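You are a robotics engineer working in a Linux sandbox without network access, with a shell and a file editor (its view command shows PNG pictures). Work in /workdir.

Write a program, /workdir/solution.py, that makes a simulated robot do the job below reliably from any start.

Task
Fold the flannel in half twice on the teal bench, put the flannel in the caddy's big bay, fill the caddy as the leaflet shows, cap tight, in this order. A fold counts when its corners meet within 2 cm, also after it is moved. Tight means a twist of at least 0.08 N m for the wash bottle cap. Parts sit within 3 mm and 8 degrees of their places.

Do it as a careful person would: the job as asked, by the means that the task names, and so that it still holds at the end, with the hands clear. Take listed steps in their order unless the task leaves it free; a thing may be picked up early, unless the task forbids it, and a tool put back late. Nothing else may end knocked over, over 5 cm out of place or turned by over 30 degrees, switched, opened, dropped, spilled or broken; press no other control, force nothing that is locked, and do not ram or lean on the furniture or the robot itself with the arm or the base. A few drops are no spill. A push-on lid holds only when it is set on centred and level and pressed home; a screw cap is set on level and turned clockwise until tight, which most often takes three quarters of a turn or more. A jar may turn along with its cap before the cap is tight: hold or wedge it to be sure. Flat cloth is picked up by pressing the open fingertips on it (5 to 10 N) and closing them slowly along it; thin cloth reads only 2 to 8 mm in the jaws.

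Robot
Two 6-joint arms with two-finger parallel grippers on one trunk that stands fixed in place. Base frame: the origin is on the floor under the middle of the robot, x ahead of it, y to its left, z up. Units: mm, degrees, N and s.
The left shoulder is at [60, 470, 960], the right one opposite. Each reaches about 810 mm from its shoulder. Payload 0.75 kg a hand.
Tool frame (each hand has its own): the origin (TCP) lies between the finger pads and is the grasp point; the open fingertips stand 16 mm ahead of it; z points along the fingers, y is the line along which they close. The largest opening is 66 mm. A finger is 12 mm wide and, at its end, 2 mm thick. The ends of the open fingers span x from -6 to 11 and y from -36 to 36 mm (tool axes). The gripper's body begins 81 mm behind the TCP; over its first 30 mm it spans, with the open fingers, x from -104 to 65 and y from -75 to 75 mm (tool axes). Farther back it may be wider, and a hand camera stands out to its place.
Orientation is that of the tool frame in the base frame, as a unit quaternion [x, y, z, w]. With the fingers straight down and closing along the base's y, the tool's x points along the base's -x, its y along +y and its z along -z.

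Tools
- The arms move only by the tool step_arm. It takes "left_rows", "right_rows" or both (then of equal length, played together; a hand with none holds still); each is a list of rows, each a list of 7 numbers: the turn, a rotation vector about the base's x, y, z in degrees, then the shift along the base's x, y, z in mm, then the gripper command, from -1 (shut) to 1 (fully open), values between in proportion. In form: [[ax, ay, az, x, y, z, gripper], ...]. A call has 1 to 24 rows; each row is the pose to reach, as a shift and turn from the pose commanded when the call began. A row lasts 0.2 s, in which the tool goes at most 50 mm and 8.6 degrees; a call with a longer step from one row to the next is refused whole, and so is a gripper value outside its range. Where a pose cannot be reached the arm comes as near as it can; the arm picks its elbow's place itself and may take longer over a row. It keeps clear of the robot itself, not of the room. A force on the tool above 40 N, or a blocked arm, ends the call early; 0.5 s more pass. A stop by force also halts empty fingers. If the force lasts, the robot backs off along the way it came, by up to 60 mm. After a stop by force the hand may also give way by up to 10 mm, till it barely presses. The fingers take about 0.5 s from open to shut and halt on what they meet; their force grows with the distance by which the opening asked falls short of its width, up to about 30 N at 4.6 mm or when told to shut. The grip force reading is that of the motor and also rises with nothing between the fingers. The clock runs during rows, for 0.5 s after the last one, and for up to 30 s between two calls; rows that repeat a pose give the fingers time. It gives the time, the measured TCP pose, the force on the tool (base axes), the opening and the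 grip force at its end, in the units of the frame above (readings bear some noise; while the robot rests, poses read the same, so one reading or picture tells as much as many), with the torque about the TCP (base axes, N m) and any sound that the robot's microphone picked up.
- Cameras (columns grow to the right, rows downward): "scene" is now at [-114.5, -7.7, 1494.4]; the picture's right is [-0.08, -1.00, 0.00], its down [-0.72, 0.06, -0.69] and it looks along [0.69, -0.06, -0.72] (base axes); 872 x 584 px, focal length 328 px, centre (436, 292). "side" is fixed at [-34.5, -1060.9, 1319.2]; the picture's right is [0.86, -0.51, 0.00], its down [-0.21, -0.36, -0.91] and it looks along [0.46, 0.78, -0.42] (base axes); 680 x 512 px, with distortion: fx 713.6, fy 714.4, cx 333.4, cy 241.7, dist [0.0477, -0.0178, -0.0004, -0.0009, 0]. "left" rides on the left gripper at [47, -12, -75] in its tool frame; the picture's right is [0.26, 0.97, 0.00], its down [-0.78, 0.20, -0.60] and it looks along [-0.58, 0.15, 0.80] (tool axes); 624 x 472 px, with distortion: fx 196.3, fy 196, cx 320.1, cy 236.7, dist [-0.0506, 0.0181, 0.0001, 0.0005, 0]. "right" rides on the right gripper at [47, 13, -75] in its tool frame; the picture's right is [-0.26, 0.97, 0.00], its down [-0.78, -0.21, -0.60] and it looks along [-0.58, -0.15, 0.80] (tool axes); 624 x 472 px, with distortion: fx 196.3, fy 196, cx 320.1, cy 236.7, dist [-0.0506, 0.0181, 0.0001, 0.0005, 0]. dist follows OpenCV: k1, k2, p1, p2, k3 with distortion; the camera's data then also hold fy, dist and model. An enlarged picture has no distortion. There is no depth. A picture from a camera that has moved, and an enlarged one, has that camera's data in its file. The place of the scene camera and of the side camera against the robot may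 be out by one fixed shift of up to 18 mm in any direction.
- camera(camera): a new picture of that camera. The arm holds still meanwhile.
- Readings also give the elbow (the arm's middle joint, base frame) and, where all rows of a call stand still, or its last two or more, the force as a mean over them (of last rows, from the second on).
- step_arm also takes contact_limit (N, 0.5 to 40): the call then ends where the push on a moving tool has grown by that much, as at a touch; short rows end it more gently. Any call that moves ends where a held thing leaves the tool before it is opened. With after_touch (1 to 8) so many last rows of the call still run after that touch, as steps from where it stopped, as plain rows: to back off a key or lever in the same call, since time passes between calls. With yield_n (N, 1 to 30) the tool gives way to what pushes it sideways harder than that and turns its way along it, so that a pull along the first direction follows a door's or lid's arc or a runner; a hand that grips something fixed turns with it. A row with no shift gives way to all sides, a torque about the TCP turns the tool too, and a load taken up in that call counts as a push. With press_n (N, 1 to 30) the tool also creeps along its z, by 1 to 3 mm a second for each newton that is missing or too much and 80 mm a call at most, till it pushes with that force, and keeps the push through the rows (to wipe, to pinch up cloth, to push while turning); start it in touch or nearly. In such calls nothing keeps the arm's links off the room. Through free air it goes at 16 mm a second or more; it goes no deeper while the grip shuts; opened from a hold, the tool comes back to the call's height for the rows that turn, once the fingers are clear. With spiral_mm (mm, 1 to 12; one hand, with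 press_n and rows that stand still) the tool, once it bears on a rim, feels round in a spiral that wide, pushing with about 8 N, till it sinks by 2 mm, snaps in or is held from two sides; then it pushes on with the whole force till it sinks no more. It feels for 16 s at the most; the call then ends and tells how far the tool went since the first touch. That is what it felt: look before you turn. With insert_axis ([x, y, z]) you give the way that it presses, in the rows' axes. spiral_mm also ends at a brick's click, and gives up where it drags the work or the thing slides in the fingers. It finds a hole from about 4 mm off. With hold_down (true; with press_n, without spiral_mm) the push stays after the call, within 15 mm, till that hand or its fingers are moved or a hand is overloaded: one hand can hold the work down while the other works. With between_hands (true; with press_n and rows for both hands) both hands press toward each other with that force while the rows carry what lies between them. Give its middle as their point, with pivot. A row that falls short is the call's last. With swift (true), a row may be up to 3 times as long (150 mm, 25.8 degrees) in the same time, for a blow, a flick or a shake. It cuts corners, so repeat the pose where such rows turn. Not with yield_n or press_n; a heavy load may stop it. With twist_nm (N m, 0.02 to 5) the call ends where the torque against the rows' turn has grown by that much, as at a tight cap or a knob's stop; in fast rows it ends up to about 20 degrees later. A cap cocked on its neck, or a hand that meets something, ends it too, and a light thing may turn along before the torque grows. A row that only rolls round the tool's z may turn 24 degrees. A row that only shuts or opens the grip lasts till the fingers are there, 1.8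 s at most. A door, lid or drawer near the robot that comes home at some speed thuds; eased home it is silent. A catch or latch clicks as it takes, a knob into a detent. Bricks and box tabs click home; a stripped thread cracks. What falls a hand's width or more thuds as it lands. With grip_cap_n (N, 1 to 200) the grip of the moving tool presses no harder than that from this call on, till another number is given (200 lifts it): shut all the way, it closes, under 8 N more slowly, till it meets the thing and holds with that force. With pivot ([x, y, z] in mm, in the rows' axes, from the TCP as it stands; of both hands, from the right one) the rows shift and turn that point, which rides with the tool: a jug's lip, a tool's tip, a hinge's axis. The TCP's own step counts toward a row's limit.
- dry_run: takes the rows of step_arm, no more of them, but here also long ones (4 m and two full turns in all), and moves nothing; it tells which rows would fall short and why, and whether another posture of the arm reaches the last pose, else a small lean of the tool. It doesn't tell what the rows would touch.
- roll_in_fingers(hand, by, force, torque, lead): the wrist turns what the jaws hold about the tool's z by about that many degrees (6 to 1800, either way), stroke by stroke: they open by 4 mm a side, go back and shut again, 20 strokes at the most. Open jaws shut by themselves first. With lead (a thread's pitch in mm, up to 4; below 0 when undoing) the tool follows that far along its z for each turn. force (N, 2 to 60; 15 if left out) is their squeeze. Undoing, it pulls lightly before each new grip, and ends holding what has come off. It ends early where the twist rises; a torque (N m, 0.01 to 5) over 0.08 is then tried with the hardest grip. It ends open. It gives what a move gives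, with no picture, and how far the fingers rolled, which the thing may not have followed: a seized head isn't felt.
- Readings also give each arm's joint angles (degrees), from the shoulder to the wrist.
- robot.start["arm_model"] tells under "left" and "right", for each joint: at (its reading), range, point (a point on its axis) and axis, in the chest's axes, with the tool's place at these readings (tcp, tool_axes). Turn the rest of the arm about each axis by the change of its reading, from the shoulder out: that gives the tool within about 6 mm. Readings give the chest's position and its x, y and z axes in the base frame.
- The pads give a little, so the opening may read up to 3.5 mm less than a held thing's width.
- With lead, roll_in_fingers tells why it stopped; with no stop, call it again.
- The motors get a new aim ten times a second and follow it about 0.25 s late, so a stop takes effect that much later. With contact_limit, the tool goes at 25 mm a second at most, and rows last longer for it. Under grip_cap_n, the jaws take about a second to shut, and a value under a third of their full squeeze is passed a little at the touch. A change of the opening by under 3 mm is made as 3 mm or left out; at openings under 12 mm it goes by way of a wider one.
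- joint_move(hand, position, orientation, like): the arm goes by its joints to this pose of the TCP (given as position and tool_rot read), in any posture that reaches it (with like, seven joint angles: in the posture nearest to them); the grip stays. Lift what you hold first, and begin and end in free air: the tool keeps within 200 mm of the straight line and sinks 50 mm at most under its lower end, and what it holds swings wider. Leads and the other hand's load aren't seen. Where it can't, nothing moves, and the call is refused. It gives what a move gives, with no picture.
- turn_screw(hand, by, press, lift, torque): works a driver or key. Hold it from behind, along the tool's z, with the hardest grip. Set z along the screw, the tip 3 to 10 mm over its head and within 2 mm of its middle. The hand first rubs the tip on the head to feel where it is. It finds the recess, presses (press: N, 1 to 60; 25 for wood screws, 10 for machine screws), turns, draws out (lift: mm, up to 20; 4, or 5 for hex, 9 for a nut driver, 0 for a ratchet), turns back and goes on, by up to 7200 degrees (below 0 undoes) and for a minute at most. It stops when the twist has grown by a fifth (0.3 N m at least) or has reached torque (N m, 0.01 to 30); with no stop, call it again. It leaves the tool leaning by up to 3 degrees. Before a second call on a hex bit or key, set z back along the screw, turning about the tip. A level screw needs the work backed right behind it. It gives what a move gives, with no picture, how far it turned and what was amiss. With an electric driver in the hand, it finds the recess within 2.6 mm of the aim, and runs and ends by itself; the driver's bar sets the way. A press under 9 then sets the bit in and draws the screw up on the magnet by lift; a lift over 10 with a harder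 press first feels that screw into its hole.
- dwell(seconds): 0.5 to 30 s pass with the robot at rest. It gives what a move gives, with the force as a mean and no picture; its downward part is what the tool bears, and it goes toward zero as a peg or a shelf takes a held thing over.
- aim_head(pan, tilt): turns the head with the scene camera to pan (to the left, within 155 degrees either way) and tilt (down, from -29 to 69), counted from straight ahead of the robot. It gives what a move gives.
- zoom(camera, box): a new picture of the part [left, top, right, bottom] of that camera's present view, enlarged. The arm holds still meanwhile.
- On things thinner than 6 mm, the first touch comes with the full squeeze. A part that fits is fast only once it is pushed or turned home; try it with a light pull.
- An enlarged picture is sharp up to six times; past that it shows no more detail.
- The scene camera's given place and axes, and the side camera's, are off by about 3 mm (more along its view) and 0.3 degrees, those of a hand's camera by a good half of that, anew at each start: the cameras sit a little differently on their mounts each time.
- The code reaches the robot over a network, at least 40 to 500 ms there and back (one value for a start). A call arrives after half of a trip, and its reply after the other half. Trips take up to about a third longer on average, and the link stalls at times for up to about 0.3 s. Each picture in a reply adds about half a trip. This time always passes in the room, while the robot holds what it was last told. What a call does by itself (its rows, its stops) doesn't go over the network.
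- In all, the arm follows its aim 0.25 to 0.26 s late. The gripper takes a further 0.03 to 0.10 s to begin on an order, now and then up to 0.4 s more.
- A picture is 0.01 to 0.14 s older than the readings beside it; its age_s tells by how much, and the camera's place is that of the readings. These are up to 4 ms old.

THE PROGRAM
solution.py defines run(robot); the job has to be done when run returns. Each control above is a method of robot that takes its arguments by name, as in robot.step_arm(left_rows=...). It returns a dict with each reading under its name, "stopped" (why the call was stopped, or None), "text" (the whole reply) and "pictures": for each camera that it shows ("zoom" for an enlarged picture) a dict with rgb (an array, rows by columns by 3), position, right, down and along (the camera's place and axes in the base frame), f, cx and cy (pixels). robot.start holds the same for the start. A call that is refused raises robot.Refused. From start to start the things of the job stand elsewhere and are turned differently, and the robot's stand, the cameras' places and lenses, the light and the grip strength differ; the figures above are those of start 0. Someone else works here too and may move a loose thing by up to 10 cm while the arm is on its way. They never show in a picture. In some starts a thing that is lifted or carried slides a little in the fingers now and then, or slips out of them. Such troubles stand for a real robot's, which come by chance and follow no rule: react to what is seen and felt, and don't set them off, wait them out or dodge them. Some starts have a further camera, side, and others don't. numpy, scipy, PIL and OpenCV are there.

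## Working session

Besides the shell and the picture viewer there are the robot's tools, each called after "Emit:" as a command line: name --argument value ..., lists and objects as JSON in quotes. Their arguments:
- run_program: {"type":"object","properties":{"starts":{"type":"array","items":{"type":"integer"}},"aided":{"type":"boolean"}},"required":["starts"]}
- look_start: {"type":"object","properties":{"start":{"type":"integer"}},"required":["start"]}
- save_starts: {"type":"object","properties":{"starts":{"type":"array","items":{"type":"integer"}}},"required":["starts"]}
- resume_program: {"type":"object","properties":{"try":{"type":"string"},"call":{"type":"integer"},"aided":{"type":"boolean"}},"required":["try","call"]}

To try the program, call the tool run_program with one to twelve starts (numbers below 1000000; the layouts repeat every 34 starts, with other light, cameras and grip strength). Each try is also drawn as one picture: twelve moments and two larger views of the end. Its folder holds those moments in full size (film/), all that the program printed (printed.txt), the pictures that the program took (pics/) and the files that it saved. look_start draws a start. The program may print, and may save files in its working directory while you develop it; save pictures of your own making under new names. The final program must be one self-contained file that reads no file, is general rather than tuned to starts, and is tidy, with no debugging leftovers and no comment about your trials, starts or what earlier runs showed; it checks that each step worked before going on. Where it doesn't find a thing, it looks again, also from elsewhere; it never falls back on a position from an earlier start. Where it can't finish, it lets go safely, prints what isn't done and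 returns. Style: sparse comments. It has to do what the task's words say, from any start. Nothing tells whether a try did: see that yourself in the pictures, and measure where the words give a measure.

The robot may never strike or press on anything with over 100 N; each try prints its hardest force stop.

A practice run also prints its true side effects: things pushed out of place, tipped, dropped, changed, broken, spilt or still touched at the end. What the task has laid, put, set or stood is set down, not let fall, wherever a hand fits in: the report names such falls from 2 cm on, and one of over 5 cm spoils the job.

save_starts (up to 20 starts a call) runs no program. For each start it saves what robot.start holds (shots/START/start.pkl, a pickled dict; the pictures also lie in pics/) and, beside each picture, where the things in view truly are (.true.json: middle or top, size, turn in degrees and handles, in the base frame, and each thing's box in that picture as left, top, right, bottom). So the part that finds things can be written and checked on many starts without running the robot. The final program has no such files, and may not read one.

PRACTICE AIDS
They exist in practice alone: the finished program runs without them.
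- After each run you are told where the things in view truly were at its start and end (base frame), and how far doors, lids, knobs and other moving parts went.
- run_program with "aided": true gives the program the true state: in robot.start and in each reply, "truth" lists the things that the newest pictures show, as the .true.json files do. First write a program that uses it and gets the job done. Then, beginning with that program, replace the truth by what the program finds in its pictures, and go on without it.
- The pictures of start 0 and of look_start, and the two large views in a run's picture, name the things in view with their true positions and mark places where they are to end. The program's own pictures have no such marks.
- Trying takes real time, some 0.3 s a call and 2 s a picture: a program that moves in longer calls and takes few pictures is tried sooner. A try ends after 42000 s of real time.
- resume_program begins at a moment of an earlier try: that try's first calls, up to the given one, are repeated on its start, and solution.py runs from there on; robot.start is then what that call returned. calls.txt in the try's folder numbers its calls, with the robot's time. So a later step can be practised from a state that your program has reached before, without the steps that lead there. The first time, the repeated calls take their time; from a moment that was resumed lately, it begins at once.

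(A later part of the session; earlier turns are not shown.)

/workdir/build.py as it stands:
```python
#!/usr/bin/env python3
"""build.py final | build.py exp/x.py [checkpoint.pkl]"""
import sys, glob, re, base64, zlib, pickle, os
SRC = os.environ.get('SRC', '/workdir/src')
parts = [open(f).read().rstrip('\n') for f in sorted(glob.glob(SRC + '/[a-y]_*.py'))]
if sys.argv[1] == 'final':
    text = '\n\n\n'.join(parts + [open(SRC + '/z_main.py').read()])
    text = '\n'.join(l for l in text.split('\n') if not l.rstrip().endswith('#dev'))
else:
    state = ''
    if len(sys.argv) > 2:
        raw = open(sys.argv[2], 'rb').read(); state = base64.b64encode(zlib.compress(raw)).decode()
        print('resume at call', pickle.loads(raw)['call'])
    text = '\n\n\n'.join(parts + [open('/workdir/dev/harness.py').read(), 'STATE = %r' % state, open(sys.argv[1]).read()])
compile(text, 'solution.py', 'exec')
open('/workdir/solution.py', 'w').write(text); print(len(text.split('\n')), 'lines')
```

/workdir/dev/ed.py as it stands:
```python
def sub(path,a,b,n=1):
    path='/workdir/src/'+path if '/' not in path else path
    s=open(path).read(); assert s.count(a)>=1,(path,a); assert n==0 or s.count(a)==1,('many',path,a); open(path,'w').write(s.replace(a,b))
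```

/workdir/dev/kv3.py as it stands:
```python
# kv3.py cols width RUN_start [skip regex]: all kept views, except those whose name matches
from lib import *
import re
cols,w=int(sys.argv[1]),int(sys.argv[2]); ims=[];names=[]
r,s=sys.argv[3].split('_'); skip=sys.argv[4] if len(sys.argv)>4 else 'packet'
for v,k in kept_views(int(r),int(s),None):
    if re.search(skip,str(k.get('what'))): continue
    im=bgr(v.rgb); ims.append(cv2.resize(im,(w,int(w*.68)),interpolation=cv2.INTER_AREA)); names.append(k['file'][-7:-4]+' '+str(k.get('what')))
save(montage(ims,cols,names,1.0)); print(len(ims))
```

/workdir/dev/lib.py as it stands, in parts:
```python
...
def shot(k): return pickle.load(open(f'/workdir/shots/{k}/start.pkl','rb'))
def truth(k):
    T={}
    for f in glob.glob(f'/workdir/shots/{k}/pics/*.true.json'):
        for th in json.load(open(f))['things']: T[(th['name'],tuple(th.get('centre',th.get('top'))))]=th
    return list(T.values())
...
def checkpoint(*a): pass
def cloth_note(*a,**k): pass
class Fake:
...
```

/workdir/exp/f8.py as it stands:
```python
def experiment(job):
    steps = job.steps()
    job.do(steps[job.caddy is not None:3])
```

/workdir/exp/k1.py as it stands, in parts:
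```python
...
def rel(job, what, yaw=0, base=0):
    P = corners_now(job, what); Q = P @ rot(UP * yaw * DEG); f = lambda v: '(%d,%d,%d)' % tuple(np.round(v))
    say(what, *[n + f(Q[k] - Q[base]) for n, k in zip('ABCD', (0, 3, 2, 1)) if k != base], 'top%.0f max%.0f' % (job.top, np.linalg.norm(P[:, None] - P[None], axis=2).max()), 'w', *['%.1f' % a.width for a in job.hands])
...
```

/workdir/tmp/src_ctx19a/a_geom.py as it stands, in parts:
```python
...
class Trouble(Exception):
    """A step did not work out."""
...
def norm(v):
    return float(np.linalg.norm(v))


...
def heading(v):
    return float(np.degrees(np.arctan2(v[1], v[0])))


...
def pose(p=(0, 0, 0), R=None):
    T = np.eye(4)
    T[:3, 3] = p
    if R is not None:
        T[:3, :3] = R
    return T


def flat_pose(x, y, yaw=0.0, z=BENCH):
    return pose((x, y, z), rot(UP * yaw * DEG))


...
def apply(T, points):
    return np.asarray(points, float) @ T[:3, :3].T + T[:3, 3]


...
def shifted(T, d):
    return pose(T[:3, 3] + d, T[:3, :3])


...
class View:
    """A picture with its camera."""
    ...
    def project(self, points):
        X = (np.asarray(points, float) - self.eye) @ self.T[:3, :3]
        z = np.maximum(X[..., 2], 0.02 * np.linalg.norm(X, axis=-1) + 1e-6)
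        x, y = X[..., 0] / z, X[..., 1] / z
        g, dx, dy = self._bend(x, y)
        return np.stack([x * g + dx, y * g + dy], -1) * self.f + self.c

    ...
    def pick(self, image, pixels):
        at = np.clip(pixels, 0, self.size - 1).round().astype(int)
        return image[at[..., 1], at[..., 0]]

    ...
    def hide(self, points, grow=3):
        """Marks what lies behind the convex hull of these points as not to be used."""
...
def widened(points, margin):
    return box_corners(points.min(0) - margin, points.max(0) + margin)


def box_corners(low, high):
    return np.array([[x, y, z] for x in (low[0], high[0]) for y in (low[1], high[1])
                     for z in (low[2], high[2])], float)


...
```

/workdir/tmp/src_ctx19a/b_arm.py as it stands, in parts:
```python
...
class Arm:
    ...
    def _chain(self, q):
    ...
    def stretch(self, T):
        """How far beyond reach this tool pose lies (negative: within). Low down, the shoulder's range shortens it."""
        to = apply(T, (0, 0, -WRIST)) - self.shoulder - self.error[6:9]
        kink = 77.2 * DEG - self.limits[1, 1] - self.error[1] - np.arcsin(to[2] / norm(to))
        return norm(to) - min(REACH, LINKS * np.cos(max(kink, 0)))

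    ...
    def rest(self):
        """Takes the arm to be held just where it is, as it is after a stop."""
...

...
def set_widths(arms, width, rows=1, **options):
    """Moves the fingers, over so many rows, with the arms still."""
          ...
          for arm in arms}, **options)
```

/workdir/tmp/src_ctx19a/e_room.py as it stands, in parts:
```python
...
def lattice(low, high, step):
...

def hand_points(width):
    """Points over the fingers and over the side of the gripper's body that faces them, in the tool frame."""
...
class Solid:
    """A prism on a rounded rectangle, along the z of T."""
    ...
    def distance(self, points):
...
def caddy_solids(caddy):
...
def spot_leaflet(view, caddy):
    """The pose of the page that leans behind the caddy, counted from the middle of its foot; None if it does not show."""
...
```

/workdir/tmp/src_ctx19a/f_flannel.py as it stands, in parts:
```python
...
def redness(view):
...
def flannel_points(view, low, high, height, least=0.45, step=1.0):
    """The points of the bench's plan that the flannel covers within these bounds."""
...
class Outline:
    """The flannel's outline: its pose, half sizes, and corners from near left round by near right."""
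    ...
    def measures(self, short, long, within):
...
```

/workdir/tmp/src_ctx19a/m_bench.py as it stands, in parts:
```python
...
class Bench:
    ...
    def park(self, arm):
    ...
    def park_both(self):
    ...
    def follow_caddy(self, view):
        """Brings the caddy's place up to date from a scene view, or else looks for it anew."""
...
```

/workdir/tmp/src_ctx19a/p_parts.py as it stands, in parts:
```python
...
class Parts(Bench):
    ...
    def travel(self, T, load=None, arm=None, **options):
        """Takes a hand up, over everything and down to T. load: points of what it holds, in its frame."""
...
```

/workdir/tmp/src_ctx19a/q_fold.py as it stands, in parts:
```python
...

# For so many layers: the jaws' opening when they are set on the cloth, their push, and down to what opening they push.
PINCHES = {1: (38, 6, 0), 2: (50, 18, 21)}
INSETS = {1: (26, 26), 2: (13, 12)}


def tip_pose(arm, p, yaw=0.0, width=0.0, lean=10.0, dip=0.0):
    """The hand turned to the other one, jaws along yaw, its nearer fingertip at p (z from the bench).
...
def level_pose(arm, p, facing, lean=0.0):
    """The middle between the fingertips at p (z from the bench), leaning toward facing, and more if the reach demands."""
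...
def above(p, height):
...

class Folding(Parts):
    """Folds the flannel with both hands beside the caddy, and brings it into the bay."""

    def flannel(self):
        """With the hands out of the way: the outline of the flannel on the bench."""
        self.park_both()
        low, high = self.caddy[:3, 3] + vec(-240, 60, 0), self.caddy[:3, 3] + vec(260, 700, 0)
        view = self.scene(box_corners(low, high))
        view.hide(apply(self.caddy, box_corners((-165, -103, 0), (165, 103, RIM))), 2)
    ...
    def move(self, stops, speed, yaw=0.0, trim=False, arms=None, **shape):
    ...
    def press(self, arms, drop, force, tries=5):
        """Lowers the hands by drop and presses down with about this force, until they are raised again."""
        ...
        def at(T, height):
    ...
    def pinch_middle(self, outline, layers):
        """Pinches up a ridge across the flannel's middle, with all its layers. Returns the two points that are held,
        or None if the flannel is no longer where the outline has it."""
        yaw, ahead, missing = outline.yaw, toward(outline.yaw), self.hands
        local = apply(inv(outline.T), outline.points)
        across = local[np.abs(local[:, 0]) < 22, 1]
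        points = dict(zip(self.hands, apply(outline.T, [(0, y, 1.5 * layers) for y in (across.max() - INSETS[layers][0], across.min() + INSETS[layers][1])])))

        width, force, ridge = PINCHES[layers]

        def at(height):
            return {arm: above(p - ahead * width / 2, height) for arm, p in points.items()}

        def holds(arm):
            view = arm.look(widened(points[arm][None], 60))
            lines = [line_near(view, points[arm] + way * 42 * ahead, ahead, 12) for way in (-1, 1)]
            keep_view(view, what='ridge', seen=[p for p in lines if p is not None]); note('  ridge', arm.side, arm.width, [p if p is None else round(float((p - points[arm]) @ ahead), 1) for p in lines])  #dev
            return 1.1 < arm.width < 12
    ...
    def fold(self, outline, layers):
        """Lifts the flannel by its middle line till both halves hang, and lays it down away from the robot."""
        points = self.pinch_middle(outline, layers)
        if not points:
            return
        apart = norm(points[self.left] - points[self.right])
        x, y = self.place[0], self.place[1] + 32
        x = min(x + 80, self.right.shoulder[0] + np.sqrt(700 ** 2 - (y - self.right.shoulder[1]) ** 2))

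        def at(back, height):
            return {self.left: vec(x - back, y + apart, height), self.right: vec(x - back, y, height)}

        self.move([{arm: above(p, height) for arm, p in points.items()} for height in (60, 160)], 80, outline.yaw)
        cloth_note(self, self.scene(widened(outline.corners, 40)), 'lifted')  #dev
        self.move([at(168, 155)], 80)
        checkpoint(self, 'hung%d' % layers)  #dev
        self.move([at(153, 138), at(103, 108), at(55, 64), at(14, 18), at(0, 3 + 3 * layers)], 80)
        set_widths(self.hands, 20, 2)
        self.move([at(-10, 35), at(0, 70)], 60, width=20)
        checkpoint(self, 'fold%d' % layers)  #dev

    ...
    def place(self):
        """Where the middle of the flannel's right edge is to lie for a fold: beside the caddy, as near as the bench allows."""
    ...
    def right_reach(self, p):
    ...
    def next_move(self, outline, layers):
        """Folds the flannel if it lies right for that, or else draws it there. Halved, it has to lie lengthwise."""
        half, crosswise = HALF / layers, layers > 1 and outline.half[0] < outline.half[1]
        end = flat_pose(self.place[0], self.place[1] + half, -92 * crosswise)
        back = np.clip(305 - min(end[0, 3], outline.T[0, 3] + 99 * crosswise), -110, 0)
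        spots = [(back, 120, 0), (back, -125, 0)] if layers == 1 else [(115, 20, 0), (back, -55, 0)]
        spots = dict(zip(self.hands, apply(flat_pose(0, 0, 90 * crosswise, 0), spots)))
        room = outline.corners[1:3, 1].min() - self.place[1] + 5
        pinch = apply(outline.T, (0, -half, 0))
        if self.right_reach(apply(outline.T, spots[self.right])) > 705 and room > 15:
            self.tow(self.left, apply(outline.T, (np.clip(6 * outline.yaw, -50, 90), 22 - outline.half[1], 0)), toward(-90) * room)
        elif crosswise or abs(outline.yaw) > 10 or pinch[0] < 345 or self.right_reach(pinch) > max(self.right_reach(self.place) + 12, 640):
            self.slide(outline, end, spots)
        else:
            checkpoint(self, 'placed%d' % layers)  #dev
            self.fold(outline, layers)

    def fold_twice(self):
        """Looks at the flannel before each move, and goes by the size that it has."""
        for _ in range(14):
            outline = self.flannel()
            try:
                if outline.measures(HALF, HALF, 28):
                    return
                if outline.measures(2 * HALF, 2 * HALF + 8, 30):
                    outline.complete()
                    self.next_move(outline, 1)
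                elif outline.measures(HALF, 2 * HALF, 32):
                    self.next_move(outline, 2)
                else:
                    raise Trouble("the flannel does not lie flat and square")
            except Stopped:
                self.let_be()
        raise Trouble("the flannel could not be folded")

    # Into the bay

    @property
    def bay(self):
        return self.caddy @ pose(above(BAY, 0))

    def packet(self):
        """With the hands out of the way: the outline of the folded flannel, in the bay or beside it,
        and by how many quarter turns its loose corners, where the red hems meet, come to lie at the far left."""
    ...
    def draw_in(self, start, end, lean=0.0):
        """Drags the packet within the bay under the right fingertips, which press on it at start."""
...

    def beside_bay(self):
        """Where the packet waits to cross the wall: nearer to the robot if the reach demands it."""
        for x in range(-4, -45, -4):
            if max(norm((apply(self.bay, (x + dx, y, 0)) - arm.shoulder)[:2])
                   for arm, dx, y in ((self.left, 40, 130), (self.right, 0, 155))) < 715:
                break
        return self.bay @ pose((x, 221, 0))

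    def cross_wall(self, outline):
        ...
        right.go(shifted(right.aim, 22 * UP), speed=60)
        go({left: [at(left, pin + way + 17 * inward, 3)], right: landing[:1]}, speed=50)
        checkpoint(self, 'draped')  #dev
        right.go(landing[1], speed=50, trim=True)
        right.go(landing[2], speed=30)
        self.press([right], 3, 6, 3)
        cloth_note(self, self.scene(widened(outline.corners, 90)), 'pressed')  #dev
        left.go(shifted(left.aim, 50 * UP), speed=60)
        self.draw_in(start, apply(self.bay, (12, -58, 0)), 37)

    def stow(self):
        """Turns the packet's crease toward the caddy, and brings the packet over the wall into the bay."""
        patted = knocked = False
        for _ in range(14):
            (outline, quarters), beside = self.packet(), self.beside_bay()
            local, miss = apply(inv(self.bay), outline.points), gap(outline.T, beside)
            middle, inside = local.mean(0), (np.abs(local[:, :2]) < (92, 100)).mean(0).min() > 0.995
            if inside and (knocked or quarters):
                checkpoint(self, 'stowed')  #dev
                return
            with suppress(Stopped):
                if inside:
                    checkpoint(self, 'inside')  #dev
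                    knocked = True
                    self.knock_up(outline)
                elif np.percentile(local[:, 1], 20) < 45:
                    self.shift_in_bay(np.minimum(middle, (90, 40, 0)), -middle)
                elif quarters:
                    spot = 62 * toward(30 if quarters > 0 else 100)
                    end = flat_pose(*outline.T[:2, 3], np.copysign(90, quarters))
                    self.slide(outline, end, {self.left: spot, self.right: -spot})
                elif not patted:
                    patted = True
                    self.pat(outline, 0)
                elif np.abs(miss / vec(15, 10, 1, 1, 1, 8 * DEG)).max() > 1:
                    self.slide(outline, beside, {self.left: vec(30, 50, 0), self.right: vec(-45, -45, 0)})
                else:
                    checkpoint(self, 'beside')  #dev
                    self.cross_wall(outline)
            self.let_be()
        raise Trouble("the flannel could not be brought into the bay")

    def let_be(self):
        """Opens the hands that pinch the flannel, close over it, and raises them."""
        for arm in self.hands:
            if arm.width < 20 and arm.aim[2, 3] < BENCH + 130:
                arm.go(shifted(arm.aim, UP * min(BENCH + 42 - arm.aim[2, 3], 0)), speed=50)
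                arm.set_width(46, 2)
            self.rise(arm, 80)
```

```bash
cd /workdir/dev && cat > /tmp/e.py <<'E'
from ed import sub
import re
p='/workdir/src/q_fold.py'; s=open(p).read()
s=s.replace('''# For so many layers: the jaws' opening when they are set on the cloth, their push, and down to what opening they push.
PINCHES = {1: (38, 6, 0), 2: (50, 18, 21)}
INSETS = {1: (26, 26), 2: (13, 12)}
''','''# For so many layers: how far from the edge and how wide the jaws are set down, their push, and to what opening it lasts.
PINCHES = {1: (26, 38, 6, 0), 2: (15, 50, 18, 21)}
SQUARED = vec(142, 128, 0)  # the folded flannel's size when all its loose edges are pushed into line
''')
s=s.replace('''        points = dict(zip(self.hands, apply(outline.T, [(0, y, 1.5 * layers) for y in (across.max() - INSETS[layers][0], across.min() + INSETS[layers][1])])))

        width, force, ridge = PINCHES[layers]
''','''        inset, width, force, ridge = PINCHES[layers]
        spots = [(0, y, 1.5 * layers) for y in (across.max() - inset, across.min() + inset)]
        points = dict(zip(self.hands, apply(outline.T, spots)))
''')
a=s.index('    # Into the bay'); b=s.index('    def beside_bay')
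s=s[:a]+'''    # The folded packet

    @property
    def bay(self):
        return self.caddy @ pose(above(BAY, 0))

    @property
    def clearing(self):
        """Where the packet lies beside the caddy while it is turned."""
        return vec(max(self.caddy[0, 3] - 60, 400), self.caddy[1, 3] + 198, 0)

    def packet(self):
        """With the hands out of the way: the outline of the folded flannel, in the bay or beside it,
        and by how many quarter turns its loose corners, where the red hems meet, come to lie at the far left."""
        self.park_both()
        low, high = self.bay[:3, 3] + vec(-300, -115, 0), self.bay[:3, 3] + vec(135, 450, 0)
        view = self.scene(box_corners(low, high))
        points = flannel_points(view, low, high, 12, 0.65)
        if len(points) < 8000:
            raise Trouble("the flannel was not found")
        outline, red = Outline(points), view.pick(redness(view), view.project(points + 12 * UP))
        view.hide(np.r_[points[::40], points[::40] + 30 * UP], 8)
        self.follow_caddy(view)
        hems = apply(inv(outline.T), points[red >= np.percentile(red, 95)]).mean(0)
        note('packet', apply(inv(self.bay), outline.corners)[:, :2].round().tolist(), 2 * outline.half[:2], outline.yaw, heading(hems)); cloth_note(self, view, 'packet', seen=outline.corners)  #dev
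        return outline, round((45 - heading(hems)) / 90) % 4

    def quarter_turn(self, outline):
        self.slide(outline, flat_pose(*self.clearing[:2], 90), {self.left: vec(54, 35, 0), self.right: vec(-54, -18, 0)})

    def drag(self, arm, way, width=30, lean=0.0):
        """Drags the packet along these points (z from the bench) under the open fingertips."""
        first, *poses = (level_pose(arm, p, -78 * np.sign(arm.shoulder[1]), lean) for p in way)
        self.travel(shifted(first, 50 * UP), arm=arm, width=width)
        arm.go(shifted(first, 17 * UP), speed=80, trim=True)
        self.press([arm], 17, 6)
        arm.go(*poses, speed=40)
        cloth_note(self, self.scene(widened(arm.aim[None, :3, 3], 140)), 'dragged')  #dev
        arm.go(shifted(arm.aim, 50 * UP), speed=60)

    def knock_up(self, outline, nook, arm, floor, lean):
        """Draws the packet by its crease into a nook, till the loose edges of all layers stand against its two sides."""
        local = apply(inv(nook), outline.points)
        length = length_of(local)
        row = local[np.abs(local[:, 1] - length + 38) < 10, 0]
        spot, shift = vec(row.mean(), length - 38, floor + 3 - BENCH), SQUARED - (row.max(), length, 0)
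        before = min(shift[1] + 24, 0)
        note('  knock', length, row.min(), row.max())  #dev
        self.drag(arm, apply(nook, spot + np.array([(0, 0, 0), (0, before, 0), (shift[0], before, 0), shift])), 66, lean)

    def square_up(self):
        """Knocks the packet's corners together on the bench, against the caddy's wall and the right fingertips."""
        for _ in range(8):
            outline, quarters = self.packet()
            local = apply(inv(self.caddy), outline.points) - (0, 103, 0)
            if quarters == 2 and length_of(local) < SQUARED[1] + 10:
                note('squared', length_of(local)); checkpoint(self, 'squared')  #dev
                return
            with suppress(Stopped):
                if quarters != 2:
                    self.quarter_turn(outline)
                elif abs(outline.yaw) > 15 or norm(above(outline.T[:3, 3], 0) - self.clearing) > 35:
                    self.line_up(outline, flat_pose(*self.clearing[:2]))
                else:
                    checkpoint(self, 'turned')  #dev
                    nook = self.caddy @ pose((local[local[:, 1] < 90, 0].min() - 12, 103, 0))
                    stop = tip_pose(self.right, above(apply(nook, (-3, 40, 0)), 0), lean=28, dip=20)
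                    self.travel(shifted(stop, 50 * UP), width=0)
                    self.right.go(shifted(stop, 12 * UP), speed=80, trim=True)
                    self.press([self.right], 12, 2, 2)
                    self.knock_up(outline, nook, self.left, 0, 30)
            self.let_be()
        raise Trouble("the flannel's corners could not be brought together")

    def line_up(self, outline, end):
        self.slide(outline, end, {self.left: vec(30, 50, 0), self.right: vec(-45, -45, 0)})

    # Into the bay

'''+s[b:]
s=s.replace('''        self.draw_in(start, apply(self.bay, (12, -58, 0)), 37)
''','''        way = apply(self.bay, (12, -50, 0)) - start
        right.go(*(level_pose(right, above(start + way * s, 11), 78, 37 * (1 - s)) for s in np.linspace(0.2, 1, 5)), speed=50)
        right.go(shifted(right.aim, 45 * UP), speed=60)
''')
a=s.index('    def stow(self)'); b=s.index('    def let_be')
s=s[:a]+'''    def stow(self):
        """Turns the packet's crease toward the caddy, brings the packet over the wall and knocks it up in the bay."""
        for _ in range(14):
            outline, quarters = self.packet()
            beside, nook = self.beside_bay(), self.bay @ flat_pose(92, 97, 180, 0)
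            local = apply(inv(self.bay), outline.points)
            middle, inside = local.mean(0), (np.abs(local[:, :2]) < (97, 101)).mean(0).min() > 0.98
            if inside and (quarters or length_of(apply(inv(nook), outline.points)) < SQUARED[1] + 10):
                note('stowed', length_of(apply(inv(nook), outline.points)), (np.abs(local[:, :2]) < (97, 101)).mean(0)); checkpoint(self, 'stowed')  #dev
                return
            with suppress(Stopped):
                if inside:
                    checkpoint(self, 'inside')  #dev
                    self.knock_up(outline, nook, self.right, BAY[2], 0)
                elif np.percentile(local[:, 1], 20) < 45:
                    spot = above(np.minimum(middle, (90, 40, 0)), BAY[2] + 3 - BENCH)
                    self.drag(self.right, apply(self.bay, [spot, spot - above(middle, 0)]))
                elif quarters:
                    self.quarter_turn(outline)
                elif np.abs(gap(outline.T, beside) / vec(15, 10, 1, 1, 1, 8 * DEG)).max() > 1:
                    self.line_up(outline, beside)
                else:
                    checkpoint(self, 'beside')  #dev
                    self.cross_wall(outline)
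            self.let_be()
        raise Trouble("the flannel could not be brought into the bay")

'''+s[b:]
s=s.replace('''class Folding(Parts):''','''def length_of(points):
    """How far the points extend along y, midway in x."""
    return points[np.abs(points[:, 0] - points[:, 0].mean()) < 10, 1].max()


class Folding(Parts):''')
s=s.replace('''                if outline.measures(HALF, HALF, 28):
                    return
''','''                if outline.measures(HALF, HALF, 36):
                    return self.square_up()
''')
s=s.replace('''        set_widths(self.hands, 20, 2)
        self.move([at(-10, 35), at(0, 70)], 60, width=20)''','''        set_widths(self.hands, 28, 2)
        self.move([at(-6, 35), at(0, 70)], 60, width=28)''')
open(p,'w').write(s)
E
python3 - < /tmp/e.py; cat > dry.py <<'E'
# kinematic dry run of the cloth phase for each layout: least clearances by step
from lib import *
import inspect
from scipy.spatial import cKDTree
def note(*a): pass
REC=[]
def body(w): return np.r_[hand_points(w),lattice((-116,-22,-138),(-62,22,-94),11),lattice((-30,-35,-200),(30,35,-100),15),lattice((-19,-76,-100),(19,76,-73),12),lattice((40,-36,-118),(80,36,-78),10)]
_cmd=Arm.commands
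def commands(self,path,trim=False):
    self.path=list(path); return _cmd(self,path,False)
Arm.commands=commands
def play(moves,**o):
    st=inspect.stack(0)[::-1]; st=[f for f in st if 'src/' in f.filename]; names=[f.function for f in st]; line=[f.lineno for f in st if f.filename.endswith('q_fold.py') and f.function not in ('move','press','hover','gather')][-1:]
    step='/'.join(n for n in names if n in ('square_up','quarter_turn','line_up','knock_up','stow','tow','slide','pinch_middle','fold','cross_wall','park','let_be','travel'))+str(line)
    n=len(next(iter(moves.values()))[0])
    for k in range(n):
        for a in moves:
            if len(getattr(a,'path',[]))==n: a.now=a.path[k]
            a.grip=float(np.broadcast_to(moves[a][1],n)[k])
        REC.append((step,[(a.now,a.width) for a in job.hands]))
    for a in moves: a.q=a.goal; a.read=a._chain(a.q)[0]; a.path=[]
import lib; lib.play=play; lib.note=note; lib.tip_height=lambda a:0; lib.cloth_note=lambda *a,**k:0; lib.line_near=lambda v,g,*a:g; lib.keep_view=lambda *a,**k:0
Arm.width=property(lambda a:max(3,33*(a.grip+1)))
Arm.value=lambda a,n: vec(0,0,30) if 'force' in n else np.array(a.reply[f"{a.side}_{n}"],float)
Arm.sync=lambda a:None; Arm.look=lambda *a:None
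def rect(T,a,b):
    return Outline(apply(T,lattice((-a,-b,0),(a,b,0),3)))
class Dry(Job):
    def scene(s,*a): return None
    def parked(s):
        for a in s.hands: s.park(a)
    def flannel(s): s.parked(); return s.state
    def packet(s): s.parked(); return s.state,s.quarters
    def tow(s,arm,spot,shift): Job.tow(s,arm,spot,shift); s.state=Outline(s.state.points+shift)
    def slide(s,o,end,spots): Job.slide(s,o,end,spots); s.state=rect(end,*o.half[:2])
    def quarter_turn(s,o): Job.quarter_turn(s,o); s.quarters=(s.quarters-1)%4; s.state=rect(s.state.T,78,78)
    def fold(s,o,layers):
        Job.fold(s,o,layers); tip=apply(s.right.aim,(4,0,TIP))
        s.state=rect(flat_pose(tip[0]-14-75,tip[1]-PINCHES[layers][0]+o.half[1]),76,o.half[1]); s.quarters=3
    def cross_wall(s,o): Job.cross_wall(s,o); s.state=rect(s.bay@pose((5,-10,0)),78,78)
    def knock_up(s,o,nook,*a): Job.knock_up(s,o,nook,*a); s.state=rect(nook@pose((73,64,0)),73,64)
seen=set()
for k in (map(int,sys.argv[1:]) if sys.argv[1:] else range(34)):
    tr={t['name']:t for t in truth(k)}; c=tr['record care caddy']['centre']; key=(round(c[0]/10),round(c[1]/10))
    if key in seen and not sys.argv[1:]: continue
    seen.add(key)
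    f=Fake(); f.start=shot(k); job=Dry(f); job.caddy=flat_pose(c[0],c[1]); job.area=job.caddy[:3,3]
    job.leaflet=spot_leaflet(View(f.start["pictures"]["scene"]),job.caddy)
    for a in job.hands: a.rest(); a.now=a.aim
    P=np.array(tr['flannel']['own_corners'],float); o=Outline(P); job.state=rect(o.T,153,152)
    REC.clear(); job.fold_twice(); job.stow()
    solids=caddy_solids(job.caddy); slab=Solid(flat_pose(-115,0),300,700,-100,95)
    res={}
    for step,hands in REC:
        if 'park' in step or os.environ.get('ONLY','') not in step: continue
        pts=[apply(T,body(w)) for T,w in hands]; up=[apply(T,body(w)[body(w)[:,2]<-55]) for T,w in hands]
        d=dict(hh=cKDTree(pts[0]).query(pts[1],distance_upper_bound=60)[0].min() if norm(hands[0][0][:3,3]-hands[1][0][:3,3])<260 else 99)
        for s,p,u,(T,w),a in zip('LR',pts,up,hands,job.hands):
            d[s+'caddy']=min(x.distance(p).min() for x in solids) if T[2,3]<BENCH+120 else 99
            d[s+'leaf']=Solid(job.leaflet@pose((90,0,0)),90,214,0,310).distance(p).min(); d[s+'slab']=slab.distance(p).min(); d[s+'low']=u[:,2].min()-BENCH; d[s+'reach']=8-a.stretch(T)
        for n,v in d.items(): res.setdefault(step,{})[n]=min(res.get(step,{}).get(n,99),v)
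    print(k,c[:2])
    for step,d in res.items():
        bad={n:round(v) for n,v in d.items() if v<(16 if 'low' in n else 7.5 if 'reach' in n else 6)}
        if bad: print('    ',step,bad)
E
time python3 dry.py; grep -n "def hand_points" -A14 ../src/*.py | cut -d- -f3-
```

```text
0 [435.0, -70.0]
     fold/pinch_middle[176] {'Rcaddy': 4}
     fold/pinch_middle[178] {'Rcaddy': 4}
     square_up/quarter_turn/slide[118] {'Rcaddy': 1}
     square_up/let_be[407] {'Rcaddy': 5}
     square_up/let_be[408] {'Rcaddy': 5}
     square_up[319] {'Rcaddy': 5}
     square_up/knock_up/travel[283] {'Rcaddy': 5}
     square_up/knock_up[284] {'Rcaddy': 5}
     square_up/knock_up[285] {'Rcaddy': 5}
     square_up/knock_up[286] {'Rcaddy': 5}
     square_up/knock_up[288] {'Rcaddy': 5}
     stow/quarter_turn/slide[117] {'Rcaddy': 2}
     stow/quarter_turn/slide[118] {'Rcaddy': 1}
     stow/line_up/slide[117] {'Rcaddy': 6}
     stow/line_up/slide[118] {'Rcaddy': 5}
     stow/cross_wall[369] {'Rcaddy': 4}
     stow/cross_wall[371] {'Rcaddy': 4}
     stow/cross_wall[373] {'Rcaddy': 3}
     stow/knock_up[285] {'Rcaddy': 3}
     stow/knock_up[286] {'Rcaddy': 3}
1 [435.0, -20.0]
     slide[116] {'Rcaddy': -3, 'Rlow': 0}
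     slide[117] {'Rcaddy': -8, 'Rlow': -11}
     slide[118] {'Rcaddy': -7, 'Rlow': -3}
     fold/pinch_middle[176] {'Rcaddy': 4}
     fold/pinch_middle[178] {'Rcaddy': 4}
     square_up/quarter_turn/slide[118] {'Rcaddy': 2}
     square_up/let_be[407] {'Rcaddy': 5}
     square_up/let_be[408] {'Rcaddy': 5}
     square_up[319] {'Rcaddy': 5}
     square_up/knock_up/travel[283] {'Rcaddy': 5}
     square_up/knock_up[284] {'Rcaddy': 5}
     square_up/knock_up[285] {'Rcaddy': 5}
     square_up/knock_up[286] {'Rcaddy': 5}
     square_up/knock_up[288] {'Rcaddy': 5}
     stow/quarter_turn/slide[117] {'Rcaddy': 2}
     stow/quarter_turn/slide[118] {'Rcaddy': -1}
     stow/line_up/slide[117] {'Rcaddy': 6}
     stow/line_up/slide[118] {'Rcaddy': 0}
     stow/line_up/slide[120] {'Rcaddy': 3}
     stow/cross_wall[353] {'Rcaddy': 1}
     stow/cross_wall[354] {'Rcaddy': 1}
     stow/cross_wall[369] {'Rcaddy': 4}
     stow/cross_wall[371] {'Rcaddy': 4}
     stow/cross_wall[373] {'Rcaddy': 3}
     stow/knock_up[285] {'Rcaddy': 3}
     stow/knock_up[286] {'Rcaddy': 3}
2 [435.0, -120.0]
     fold/pinch_middle[176] {'Rcaddy': 4}
     fold/pinch_middle[178] {'Rcaddy': 4}
     square_up/quarter_turn/slide[118] {'Rcaddy': 1}
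     square_up/let_be[407] {'Rcaddy': 5}
     square_up/let_be[408] {'Rcaddy': 5}
     square_up[319] {'Rcaddy': 5}
     square_up/knock_up/travel[283] {'Rcaddy': 5}
     square_up/knock_up[284] {'Rcaddy': 5}
     square_up/knock_up[285] {'Rcaddy': 5}
     square_up/knock_up[286] {'Rcaddy': 5}
     square_up/knock_up[288] {'Rcaddy': 5}
     stow/quarter_turn/slide[117] {'Rcaddy': 2}
     stow/quarter_turn/slide[118] {'Rcaddy': 1}
     stow/line_up/slide[117] {'Rcaddy': 6}
     stow/line_up/slide[118] {'Rcaddy': 5}
     stow/cross_wall[369] {'Rcaddy': 4}
     stow/cross_wall[371] {'Rcaddy': 4}
     stow/cross_wall[373] {'Rcaddy': 3}
     stow/knock_up[285] {'Rcaddy': 3}
     stow/knock_up[286] {'Rcaddy': 3}
3 [485.0, -70.0]
     slide[117] {'Rcaddy': 3}
     slide[118] {'Rcaddy': 5}
     fold/pinch_middle[176] {'Rcaddy': 4}
     fold/pinch_middle[178] {'Rcaddy': 4}
     square_up/quarter_turn/slide[118] {'Rcaddy': 1}
     stow/quarter_turn/slide[118] {'Rcaddy': 1}
     stow/line_up/slide[118] {'Rcaddy': 0}
     stow/cross_wall[353] {'Rcaddy': 5}
     stow/cross_wall[354] {'Rcaddy': 6}
     stow/cross_wall[369] {'Rcaddy': 4}
     stow/cross_wall[371] {'Rcaddy': 4}
     stow/cross_wall[373] {'Rcaddy': 3}
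     stow/knock_up[285] {'Rcaddy': 3}
     stow/knock_up[286] {'Rcaddy': 3}
5 [535.0, -170.0]
     fold/pinch_middle[176] {'Rcaddy': 4}
     fold/pinch_middle[178] {'Rcaddy': 4}
     square_up/quarter_turn/slide[118] {'Rcaddy': 1}
     stow/quarter_turn/slide[118] {'Rcaddy': 1}
     stow/line_up/slide[118] {'Rcaddy': 2}
     stow/cross_wall[369] {'Rcaddy': 4}
     stow/cross_wall[371] {'hh': 2, 'Rcaddy': 4}
     stow/cross_wall[373] {'Rcaddy': 3}
     stow/knock_up[285] {'Rcaddy': 3}
     stow/knock_up[286] {'Rcaddy': 3}
7 [385.0, -70.0]
     fold/pinch_middle[176] {'Rcaddy': 4}
     fold/pinch_middle[178] {'Rcaddy': 4}
     square_up/quarter_turn/slide[118] {'Rcaddy': 3}
     square_up/let_be[407] {'Rcaddy': 5}
     square_up/let_be[408] {'Rcaddy': 0}
     square_up[319] {'Rcaddy': 5}
     square_up/knock_up/travel[283] {'Rcaddy': 5}
     square_up/knock_up[284] {'Rcaddy': 5}
     square_up/knock_up[285] {'Rcaddy': 5}
     square_up/knock_up[286] {'Rcaddy': 5}
     square_up/knock_up[288] {'Rcaddy': 5}
     stow/quarter_turn/slide[117] {'Rcaddy': 1}
     stow/quarter_turn/slide[118] {'Rcaddy': 1}
     stow/cross_wall[369] {'Rcaddy': 4}
     stow/cross_wall[371] {'Rcaddy': 4}
     stow/cross_wall[373] {'Rcaddy': 3}
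     stow/knock_up[285] {'Rcaddy': 3}
     stow/knock_up[286] {'Rcaddy': 3}
8 [485.0, -170.0]
     fold/pinch_middle[176] {'Rcaddy': 4}
     fold/pinch_middle[178] {'Rcaddy': 4}
     square_up/quarter_turn/slide[118] {'Rcaddy': 1}
     stow/quarter_turn/slide[118] {'Rcaddy': 1}
     stow/line_up/slide[118] {'Rcaddy': 4}
     stow/cross_wall[369] {'Rcaddy': 4}
     stow/cross_wall[371] {'Rcaddy': 4}
     stow/cross_wall[373] {'Rcaddy': 3}
     stow/knock_up[285] {'Rcaddy': 3}
     stow/knock_up[286] {'Rcaddy': 3}
14 [435.0, -170.0]
     slide[118] {'hh': 4}
     fold/pinch_middle[176] {'Rcaddy': 4}
     fold/pinch_middle[178] {'Rcaddy': 4}
     square_up/quarter_turn/slide[118] {'Rcaddy': 1}
     square_up/let_be[407] {'Rcaddy': 5}
     square_up/let_be[408] {'Rcaddy': 5}
     square_up[319] {'Rcaddy': 5}
     square_up/knock_up/travel[283] {'Rcaddy': 5}
     square_up/knock_up[284] {'Rcaddy': 5}
     square_up/knock_up[285] {'Rcaddy': 5}
     square_up/knock_up[286] {'Rcaddy': 5}
     square_up/knock_up[288] {'Rcaddy': 5}
     stow/quarter_turn/slide[117] {'Rcaddy': 2}
     stow/quarter_turn/slide[118] {'Rcaddy': 1}
     stow/line_up/slide[117] {'Rcaddy': 6}
     stow/line_up/slide[118] {'Rcaddy': 5}
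     stow/cross_wall[369] {'Rcaddy': 4}
     stow/cross_wall[371] {'Rcaddy': 4}
     stow/cross_wall[373] {'Rcaddy': 3}
     stow/knock_up[285] {'Rcaddy': 3}
     stow/knock_up[286] {'Rcaddy': 3}
27 [485.0, -120.0]
     fold/pinch_middle[176] {'Rcaddy': 4}
     fold/pinch_middle[178] {'Rcaddy': 4}
     square_up/quarter_turn/slide[118] {'Rcaddy': 1}
     stow/quarter_turn/slide[118] {'Rcaddy': 1}
     stow/line_up/slide[118] {'Rcaddy': 5}
     stow/cross_wall[369] {'Rcaddy': 4}
     stow/cross_wall[371] {'Rcaddy': 4}
     stow/cross_wall[373] {'Rcaddy': 3}
     stow/knock_up[285] {'Rcaddy': 3}
     stow/knock_up[286] {'Rcaddy': 3}
../src/e_room.py:8:def hand_points(width):
    """Points over the fingers and over the side of the gripper's body that faces them, in the tool frame."""
    finger = np.concatenate([lattice((-2 - 0.35 * d, 0.085 * d, TIP - d), (9 + 0.27 * d, min(3 + 0.44 * d, 28), TIP - d), 8)
                             for d in (0, 5, 10, 16, 23, 31, 40, 50, 60, 72)]) + vec(0, width / 2, 0)
    return np.concatenate([finger, finger * vec(1, -1, 1), lattice((-19, -76, -90), (19, 76, -73), 16),
                           lattice((19, -27, -90), (64, 27, -70), 14), lattice((-116, -22, -125), (-40, 22, -92), 19)])


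BODY = np.array([point for point in hand_points(0) if point[2] < -60])


class Solid:
    """A prism on a rounded rectangle, along the z of T."""

    def __init__(self, T, a, b, low, high, rounding=0.0):
real	1m45.252s
user	1m44.324s
sys	0m0.195s
```

```bash
cd /workdir/dev && cat > /tmp/e.py <<'E'
from ed import sub
sub('q_fold.py','self.caddy[1, 3] + 198, 0)','self.caddy[1, 3] + 203, 0)')
sub('q_fold.py','{self.left: vec(54, 35, 0), self.right: vec(-54, -18, 0)}','{self.left: vec(58, 38, 0), self.right: vec(-50, -14, 0)}')
E
python3 - < /tmp/e.py; cat > dry2.py <<'E'
# which moves each layout needs before the folds, and how far the right hand must reach
exec(open('dry.py').read().split('class Dry')[0])
LOG=[]
class Dry(Job):
    def flannel(s): return s.state
    def square_up(s): pass
    def tow(s,arm,spot,shift): LOG.append('tow%d(L%d)'%(norm(shift),max(norm((spot+d-arm.shoulder)[:2]) for d in (0,shift)))); s.state=Outline(s.state.points+shift)
    def hover(s,*a,**k): pass
    def press(s,*a): pass
    def move(s,stops,*a,**k): s.pts+=stops
    def slide(s,o,end,spots):
        s.pts=[]; Job.slide(s,o,end,spots); s.state=rect(end,*o.half[:2])
        LOG.append('slide(R%d/%d x%d L%d)'%(s.right_reach(s.pts[0][s.right]),max(s.right_reach(p[s.right]) for p in s.pts),min(q[0] for p in s.pts for q in p.values()),max(norm((p[s.left]-s.left.shoulder)[:2]) for p in s.pts)))
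    def fold(s,o,layers):
        x, y = s.place[0], s.place[1] + 32
        x = min(x + 80, s.right.shoulder[0] + np.sqrt(700 ** 2 - (y - s.right.shoulder[1]) ** 2))
        s.state=rect(flat_pose(x-4-75,y-PINCHES[layers][0]+o.half[1]),76,o.half[1]); LOG.append('F')
for k in range(34):
    tr={t['name']:t for t in truth(k)}; c=tr['record care caddy']['centre']
    f=Fake(); f.start=shot(k); job=Dry(f); job.caddy=flat_pose(c[0],c[1]); job.area=job.caddy[:3,3]
    P=np.array(tr['flannel']['own_corners'],float); o=Outline(P); job.state=rect(o.T,153,152); LOG.clear(); job.fold_twice()
    print(k,'%d,%d'%tuple(c[:2]),'%d,%d,%d'%(*o.T[:2,3],o.yaw),*(LOG if k<4 else LOG[:LOG.index('F')]))
E
python3 dry2.py
```

```text
0 435,-70 426,274,19 slide(R689/689 x305 L284) F slide(R714/714 x303 L542) F
1 435,-20 459,305,-1 tow50(L520) slide(R682/682 x305 L339) F slide(R733/733 x303 L514) F
2 435,-120 474,174,8 slide(R622/622 x305 L373) F slide(R672/672 x303 L573) F
3 485,-70 486,264,-9 slide(R695/695 x320 L344) F slide(R698/698 x318 L583) F
4 485,-70 514,261,-7 slide(R703/703 x320 L369)
5 535,-170 505,175,11 slide(R618/618 x369 L394)
6 485,-70 487,289,5 tow73(L605) slide(R641/641 x320 L339)
7 385,-70 397,269,0 slide(R667/667 x305 L283)
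8 485,-170 468,141,15 slide(R570/570 x320 L362)
9 435,-120 470,219,-3 slide(R656/656 x305 L365)
10 435,-120 416,229,-6 slide(R642/642 x305 L316)
11 485,-70 486,267,-8 slide(R697/697 x320 L342)
12 435,-20 399,318,7 tow48(L513) slide(R668/668 x305 L265)
13 385,-70 402,223,10 slide(R628/628 x304 L284)
14 435,-170 454,184,23 slide(R632/632 x305 L345)
15 435,-20 409,347,0 tow92(L496) slide(R658/658 x305 L288)
16 485,-170 505,163,-9 slide(R615/615 x320 L394)
17 435,-120 458,264,-4 slide(R690/690 x305 L341)
18 435,-120 417,204,-3
19 435,-120 417,197,13 slide(R614/614 x305 L312)
20 485,-70 498,266,-1 slide(R694/694 x320 L341)
21 435,-20 440,313,11 tow34(L561) slide(R695/695 x305 L296)
22 435,-20 452,355,9 tow79(L565) slide(R698/698 x305 L310)
23 435,-120 459,169,6 slide(R609/609 x305 L364)
24 385,-70 401,284,17 slide(R685/685 x294 L283)
25 485,-170 518,167,-7 slide(R624/624 x320 L401)
26 435,-20 485,334,0 tow80(L544) slide(R693/693 x305 L364)
27 485,-120 483,254,8 slide(R672/672 x320 L324)
28 485,-170 486,117,7
29 485,-70 500,299,-17 tow57(L488) slide(R692/692 x320 L380)
30 435,-120 438,258,14 slide(R677/677 x305 L312)
31 435,-120 464,217,6 slide(R652/652 x305 L346)
32 435,-120 439,231,20 slide(R659/659 x305 L312)
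33 435,-20 453,275,0 slide(R696/696 x305 L325)
```

```bash
cd /workdir/dev && cat > /tmp/e.py <<'E'
from ed import sub
sub('q_fold.py','[(115, 20, 0), (back, -55, 0)]','[(115, 20, 0), (back, -10, 0)]')
E
python3 - < /tmp/e.py; python3 dry2.py | head -4; python3 dry.py 1 14 | grep -v "caddy': [345]}"; cd ..
./build.py exp/f8.py
```

```text
0 435,-70 426,274,19 slide(R689/689 x305 L284) F slide(R692/692 x304 L542) F
1 435,-20 459,305,-1 tow50(L520) slide(R682/682 x305 L339) F slide(R715/727 x304 L514) F
2 435,-120 474,174,8 slide(R622/622 x305 L373) F slide(R648/648 x304 L573) F
3 485,-70 486,264,-9 slide(R695/695 x320 L344) F slide(R674/674 x319 L583) F
1 [435.0, -20.0]
     slide[118] {'Rcaddy': -2, 'Rlow': 13}
     square_up/quarter_turn/slide[118] {'Rcaddy': 1}
     stow/quarter_turn/slide[118] {'Rcaddy': 0, 'Rlow': 14}
     stow/line_up/slide[118] {'Rcaddy': -1}
     stow/cross_wall[353] {'Rcaddy': 1}
     stow/cross_wall[354] {'Rcaddy': 1}
14 [435.0, -170.0]
     square_up/quarter_turn/slide[118] {'Rcaddy': 1}
2233 lines
```

Emit:
run_program --starts '[1,28,5,13]' --aided true

```text
start 1: the program ran to its end; ended at 848 s after 391 calls; force stops 0; side effects: none; picture: runs/144_start1/film.png
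truly, at the start (base frame, mm): flannel middle [464.0, 303.0, 741.0], its own corners [[309.0, 461.0, 741.0], [306.0, 159.0, 741.0], [610.0, 150.0, 741.0], [613.0, 453.0, 743.0]], 100% lying open; teal bench top [570.0, 130.0, 740.0], turned -90.0 degrees; caddy's big bay top [501.0, -20.0, 748.0], turned -90.0 degrees; velvet record brush middle [295.0, -239.0, 758.0], turned -92.0 degrees; record wash bottle middle [713.0, -272.0, 780.0], turned -80.0 degrees; record weight middle [364.0, -228.0, 758.0], turned 132.0 degrees; spindle adapter middle [444.0, -363.0, 749.0], turned 64.0 degrees; spindle adapter middle [470.0, -269.0, 749.0], turned 37.0 degrees; stylus brush middle [531.0, -256.0, 760.0], turned 161.0 degrees; wash bottle cap middle [359.0, -161.0, 749.0], turned -168.0 degrees; brush stand middle [545.0, -185.0, 749.0], turned 180.0 degrees; record care caddy middle [435.0, -20.0, 761.0], turned -90.0 degrees
truly, at the end (base frame, mm): flannel middle [389.0, 183.0, 746.0], its own corners [[433.0, 97.0, 741.0], [458.0, 108.0, 743.0], [460.0, 108.0, 741.0], [451.0, 113.0, 741.0]], 28% lying open; teal bench top [570.0, 130.0, 740.0], turned -90.0 degrees; caddy's big bay top [501.0, -20.0, 748.0], turned -90.0 degrees; velvet record brush middle [295.0, -239.0, 758.0], turned -92.0 degrees; record wash bottle middle [713.0, -272.0, 780.0], turned -80.0 degrees; record weight middle [364.0, -228.0, 758.0], turned 132.0 degrees; spindle adapter middle [444.0, -363.0, 749.0], turned 64.0 degrees; spindle adapter middle [470.0, -269.0, 749.0], turned 37.0 degrees; stylus brush middle [531.0, -256.0, 760.0], turned 161.0 degrees; wash bottle cap middle [359.0, -161.0, 749.0], turned -168.0 degrees
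Not done: fold the flannel twice; put it in the big bay (the flannel's corners could not be brought together)

start 28: the program ran to its end; ended at 879 s after 434 calls; force stops 0; side effects: none; picture: runs/144_start28/film.png
truly, at the start (base frame, mm): flannel middle [492.0, 115.0, 741.0], its own corners [[315.0, 249.0, 741.0], [357.0, -50.0, 741.0], [658.0, -14.0, 741.0], [617.0, 285.0, 743.0]], 100% lying open; teal bench top [620.0, -20.0, 740.0], turned -90.0 degrees; caddy's big bay top [551.0, -170.0, 748.0], turned -90.0 degrees; velvet record brush middle [347.0, -338.0, 758.0], turned -91.0 degrees; record wash bottle middle [290.0, -314.0, 780.0], turned -92.0 degrees; record weight middle [469.0, -522.0, 758.0], turned 115.0 degrees; spindle adapter middle [569.0, -467.0, 749.0], turned 72.0 degrees; spindle adapter middle [639.0, -419.0, 749.0], turned 13.0 degrees; stylus brush middle [496.0, -316.0, 760.0], turned 131.0 degrees; wash bottle cap middle [448.0, -422.0, 749.0], turned 84.0 degrees; record care caddy middle [485.0, -170.0, 761.0], turned -90.0 degrees; brush stand middle [595.0, -335.0, 749.0], turned -180.0 degrees
truly, at the end (base frame, mm): flannel middle [571.0, -145.0, 754.0], its own corners [[643.0, -96.0, 749.0], [637.0, -74.0, 751.0], [637.0, -74.0, 750.0], [629.0, -76.0, 749.0]], 26% lying open; teal bench top [620.0, -20.0, 740.0], turned -90.0 degrees; caddy's big bay top [552.0, -170.0, 748.0], turned -90.0 degrees; velvet record brush middle [347.0, -338.0, 758.0], turned -91.0 degrees; record wash bottle middle [290.0, -314.0, 780.0], turned -92.0 degrees; record weight middle [469.0, -522.0, 758.0], turned 115.0 degrees; spindle adapter middle [569.0, -467.0, 749.0], turned 72.0 degrees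; spindle adapter middle [639.0, -419.0, 749.0], turned 13.0 degrees; stylus brush middle [496.0, -316.0, 760.0], turned 131.0 degrees; wash bottle cap middle [448.0, -422.0, 749.0], turned 84.0 degrees; brush stand middle [595.0, -335.0, 749.0], turned -180.0 degrees; record care caddy middle [485.0, -170.0, 761.0], turned -90.0 degrees

start 5: the program ran to its end; ended at 548 s after 267 calls; force stops 0; side effects: none; picture: runs/144_start5/film.png
truly, at the start (base frame, mm): flannel middle [511.0, 173.0, 741.0], its own corners [[325.0, 294.0, 741.0], [388.0, -1.0, 741.0], [686.0, 56.0, 741.0], [624.0, 352.0, 743.0]], 100% lying open; teal bench top [670.0, -20.0, 740.0], turned -90.0 degrees; caddy's big bay top [601.0, -170.0, 748.0], turned -90.0 degrees; velvet record brush middle [376.0, -417.0, 758.0], turned 109.0 degrees; record wash bottle middle [774.0, -379.0, 780.0], turned -127.0 degrees; record weight middle [617.0, -405.0, 758.0], turned -59.0 degrees; spindle adapter middle [705.0, -390.0, 749.0], turned -115.0 degrees; spindle adapter middle [484.0, -492.0, 749.0], turned -58.0 degrees; stylus brush middle [503.0, -429.0, 760.0], turned -48.0 degrees; wash bottle cap middle [541.0, -359.0, 749.0], turned -131.0 degrees; record care caddy middle [535.0, -170.0, 761.0], turned -90.0 degrees
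truly, at the end (base frame, mm): flannel middle [590.0, -168.0, 754.0], its own corners [[687.0, -113.0, 749.0], [664.0, -101.0, 749.0], [638.0, -87.0, 750.0], [594.0, -74.0, 765.0]], 30% lying open; teal bench top [670.0, -20.0, 740.0], turned -90.0 degrees; caddy's big bay top [602.0, -170.0, 748.0], turned -90.0 degrees; velvet record brush middle [376.0, -417.0, 758.0], turned 109.0 degrees; record wash bottle middle [774.0, -379.0, 780.0], turned -127.0 degrees; record weight middle [617.0, -405.0, 758.0], turned -59.0 degrees; spindle adapter middle [705.0, -390.0, 749.0], turned -115.0 degrees; spindle adapter middle [484.0, -492.0, 749.0], turned -58.0 degrees; stylus brush middle [503.0, -429.0, 760.0], turned -48.0 degrees; wash bottle cap middle [541.0, -359.0, 749.0], turned -131.0 degrees; brush stand middle [645.0, -335.0, 749.0], turned -180.0 degrees; record care caddy middle [535.0, -170.0, 761.0], turned -90.0 degrees

start 13: the program ran to its end; ended at 506 s after 246 calls; force stops 0; side effects: none; picture: runs/144_start13/film.png
truly, at the start (base frame, mm): flannel middle [407.0, 221.0, 741.0], its own corners [[224.0, 346.0, 741.0], [281.0, 50.0, 741.0], [580.0, 100.0, 741.0], [523.0, 397.0, 743.0]], 100% lying open; teal bench top [520.0, 80.0, 740.0], turned -90.0 degrees; caddy's big bay top [451.0, -70.0, 748.0], turned -90.0 degrees; velvet record brush middle [253.0, -323.0, 758.0], turned 102.0 degrees; record wash bottle middle [326.0, -277.0, 780.0], turned -84.0 degrees; record weight middle [357.0, -422.0, 758.0], turned 125.0 degrees; spindle adapter middle [404.0, -323.0, 749.0], turned 5.0 degrees; spindle adapter middle [646.0, -256.0, 749.0], turned -81.0 degrees; stylus brush middle [387.0, -259.0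, 760.0], turned 34.0 degrees; wash bottle cap middle [611.0, -397.0, 749.0], turned 51.0 degrees; brush stand middle [495.0, -235.0, 749.0], turned 180.0 degrees; record care caddy middle [385.0, -70.0, 761.0], turned -90.0 degrees; leaflet middle [683.0, 13.0, 873.0], turned -87.0 degrees
truly, at the end (base frame, mm): flannel middle [474.0, -42.0, 755.0], its own corners [[543.0, 12.0, 749.0], [543.0, 25.0, 750.0], [541.0, 26.0, 749.0], [533.0, 24.0, 749.0]], 24% lying open; teal bench top [520.0, 80.0, 740.0], turned -90.0 degrees; caddy's big bay top [451.0, -70.0, 748.0], turned -90.0 degrees; velvet record brush middle [253.0, -323.0, 758.0], turned 102.0 degrees; record wash bottle middle [326.0, -277.0, 780.0], turned -84.0 degrees; record weight middle [357.0, -422.0, 758.0], turned 125.0 degrees; spindle adapter middle [404.0, -323.0, 749.0], turned 5.0 degrees; spindle adapter middle [646.0, -256.0, 749.0], turned -81.0 degrees; stylus brush middle [387.0, -259.0, 760.0], turned 34.0 degrees; wash bottle cap middle [611.0, -397.0, 749.0], turned 51.0 degrees; brush stand middle [495.0, -235.0, 749.0], turned 180.0 degrees
```

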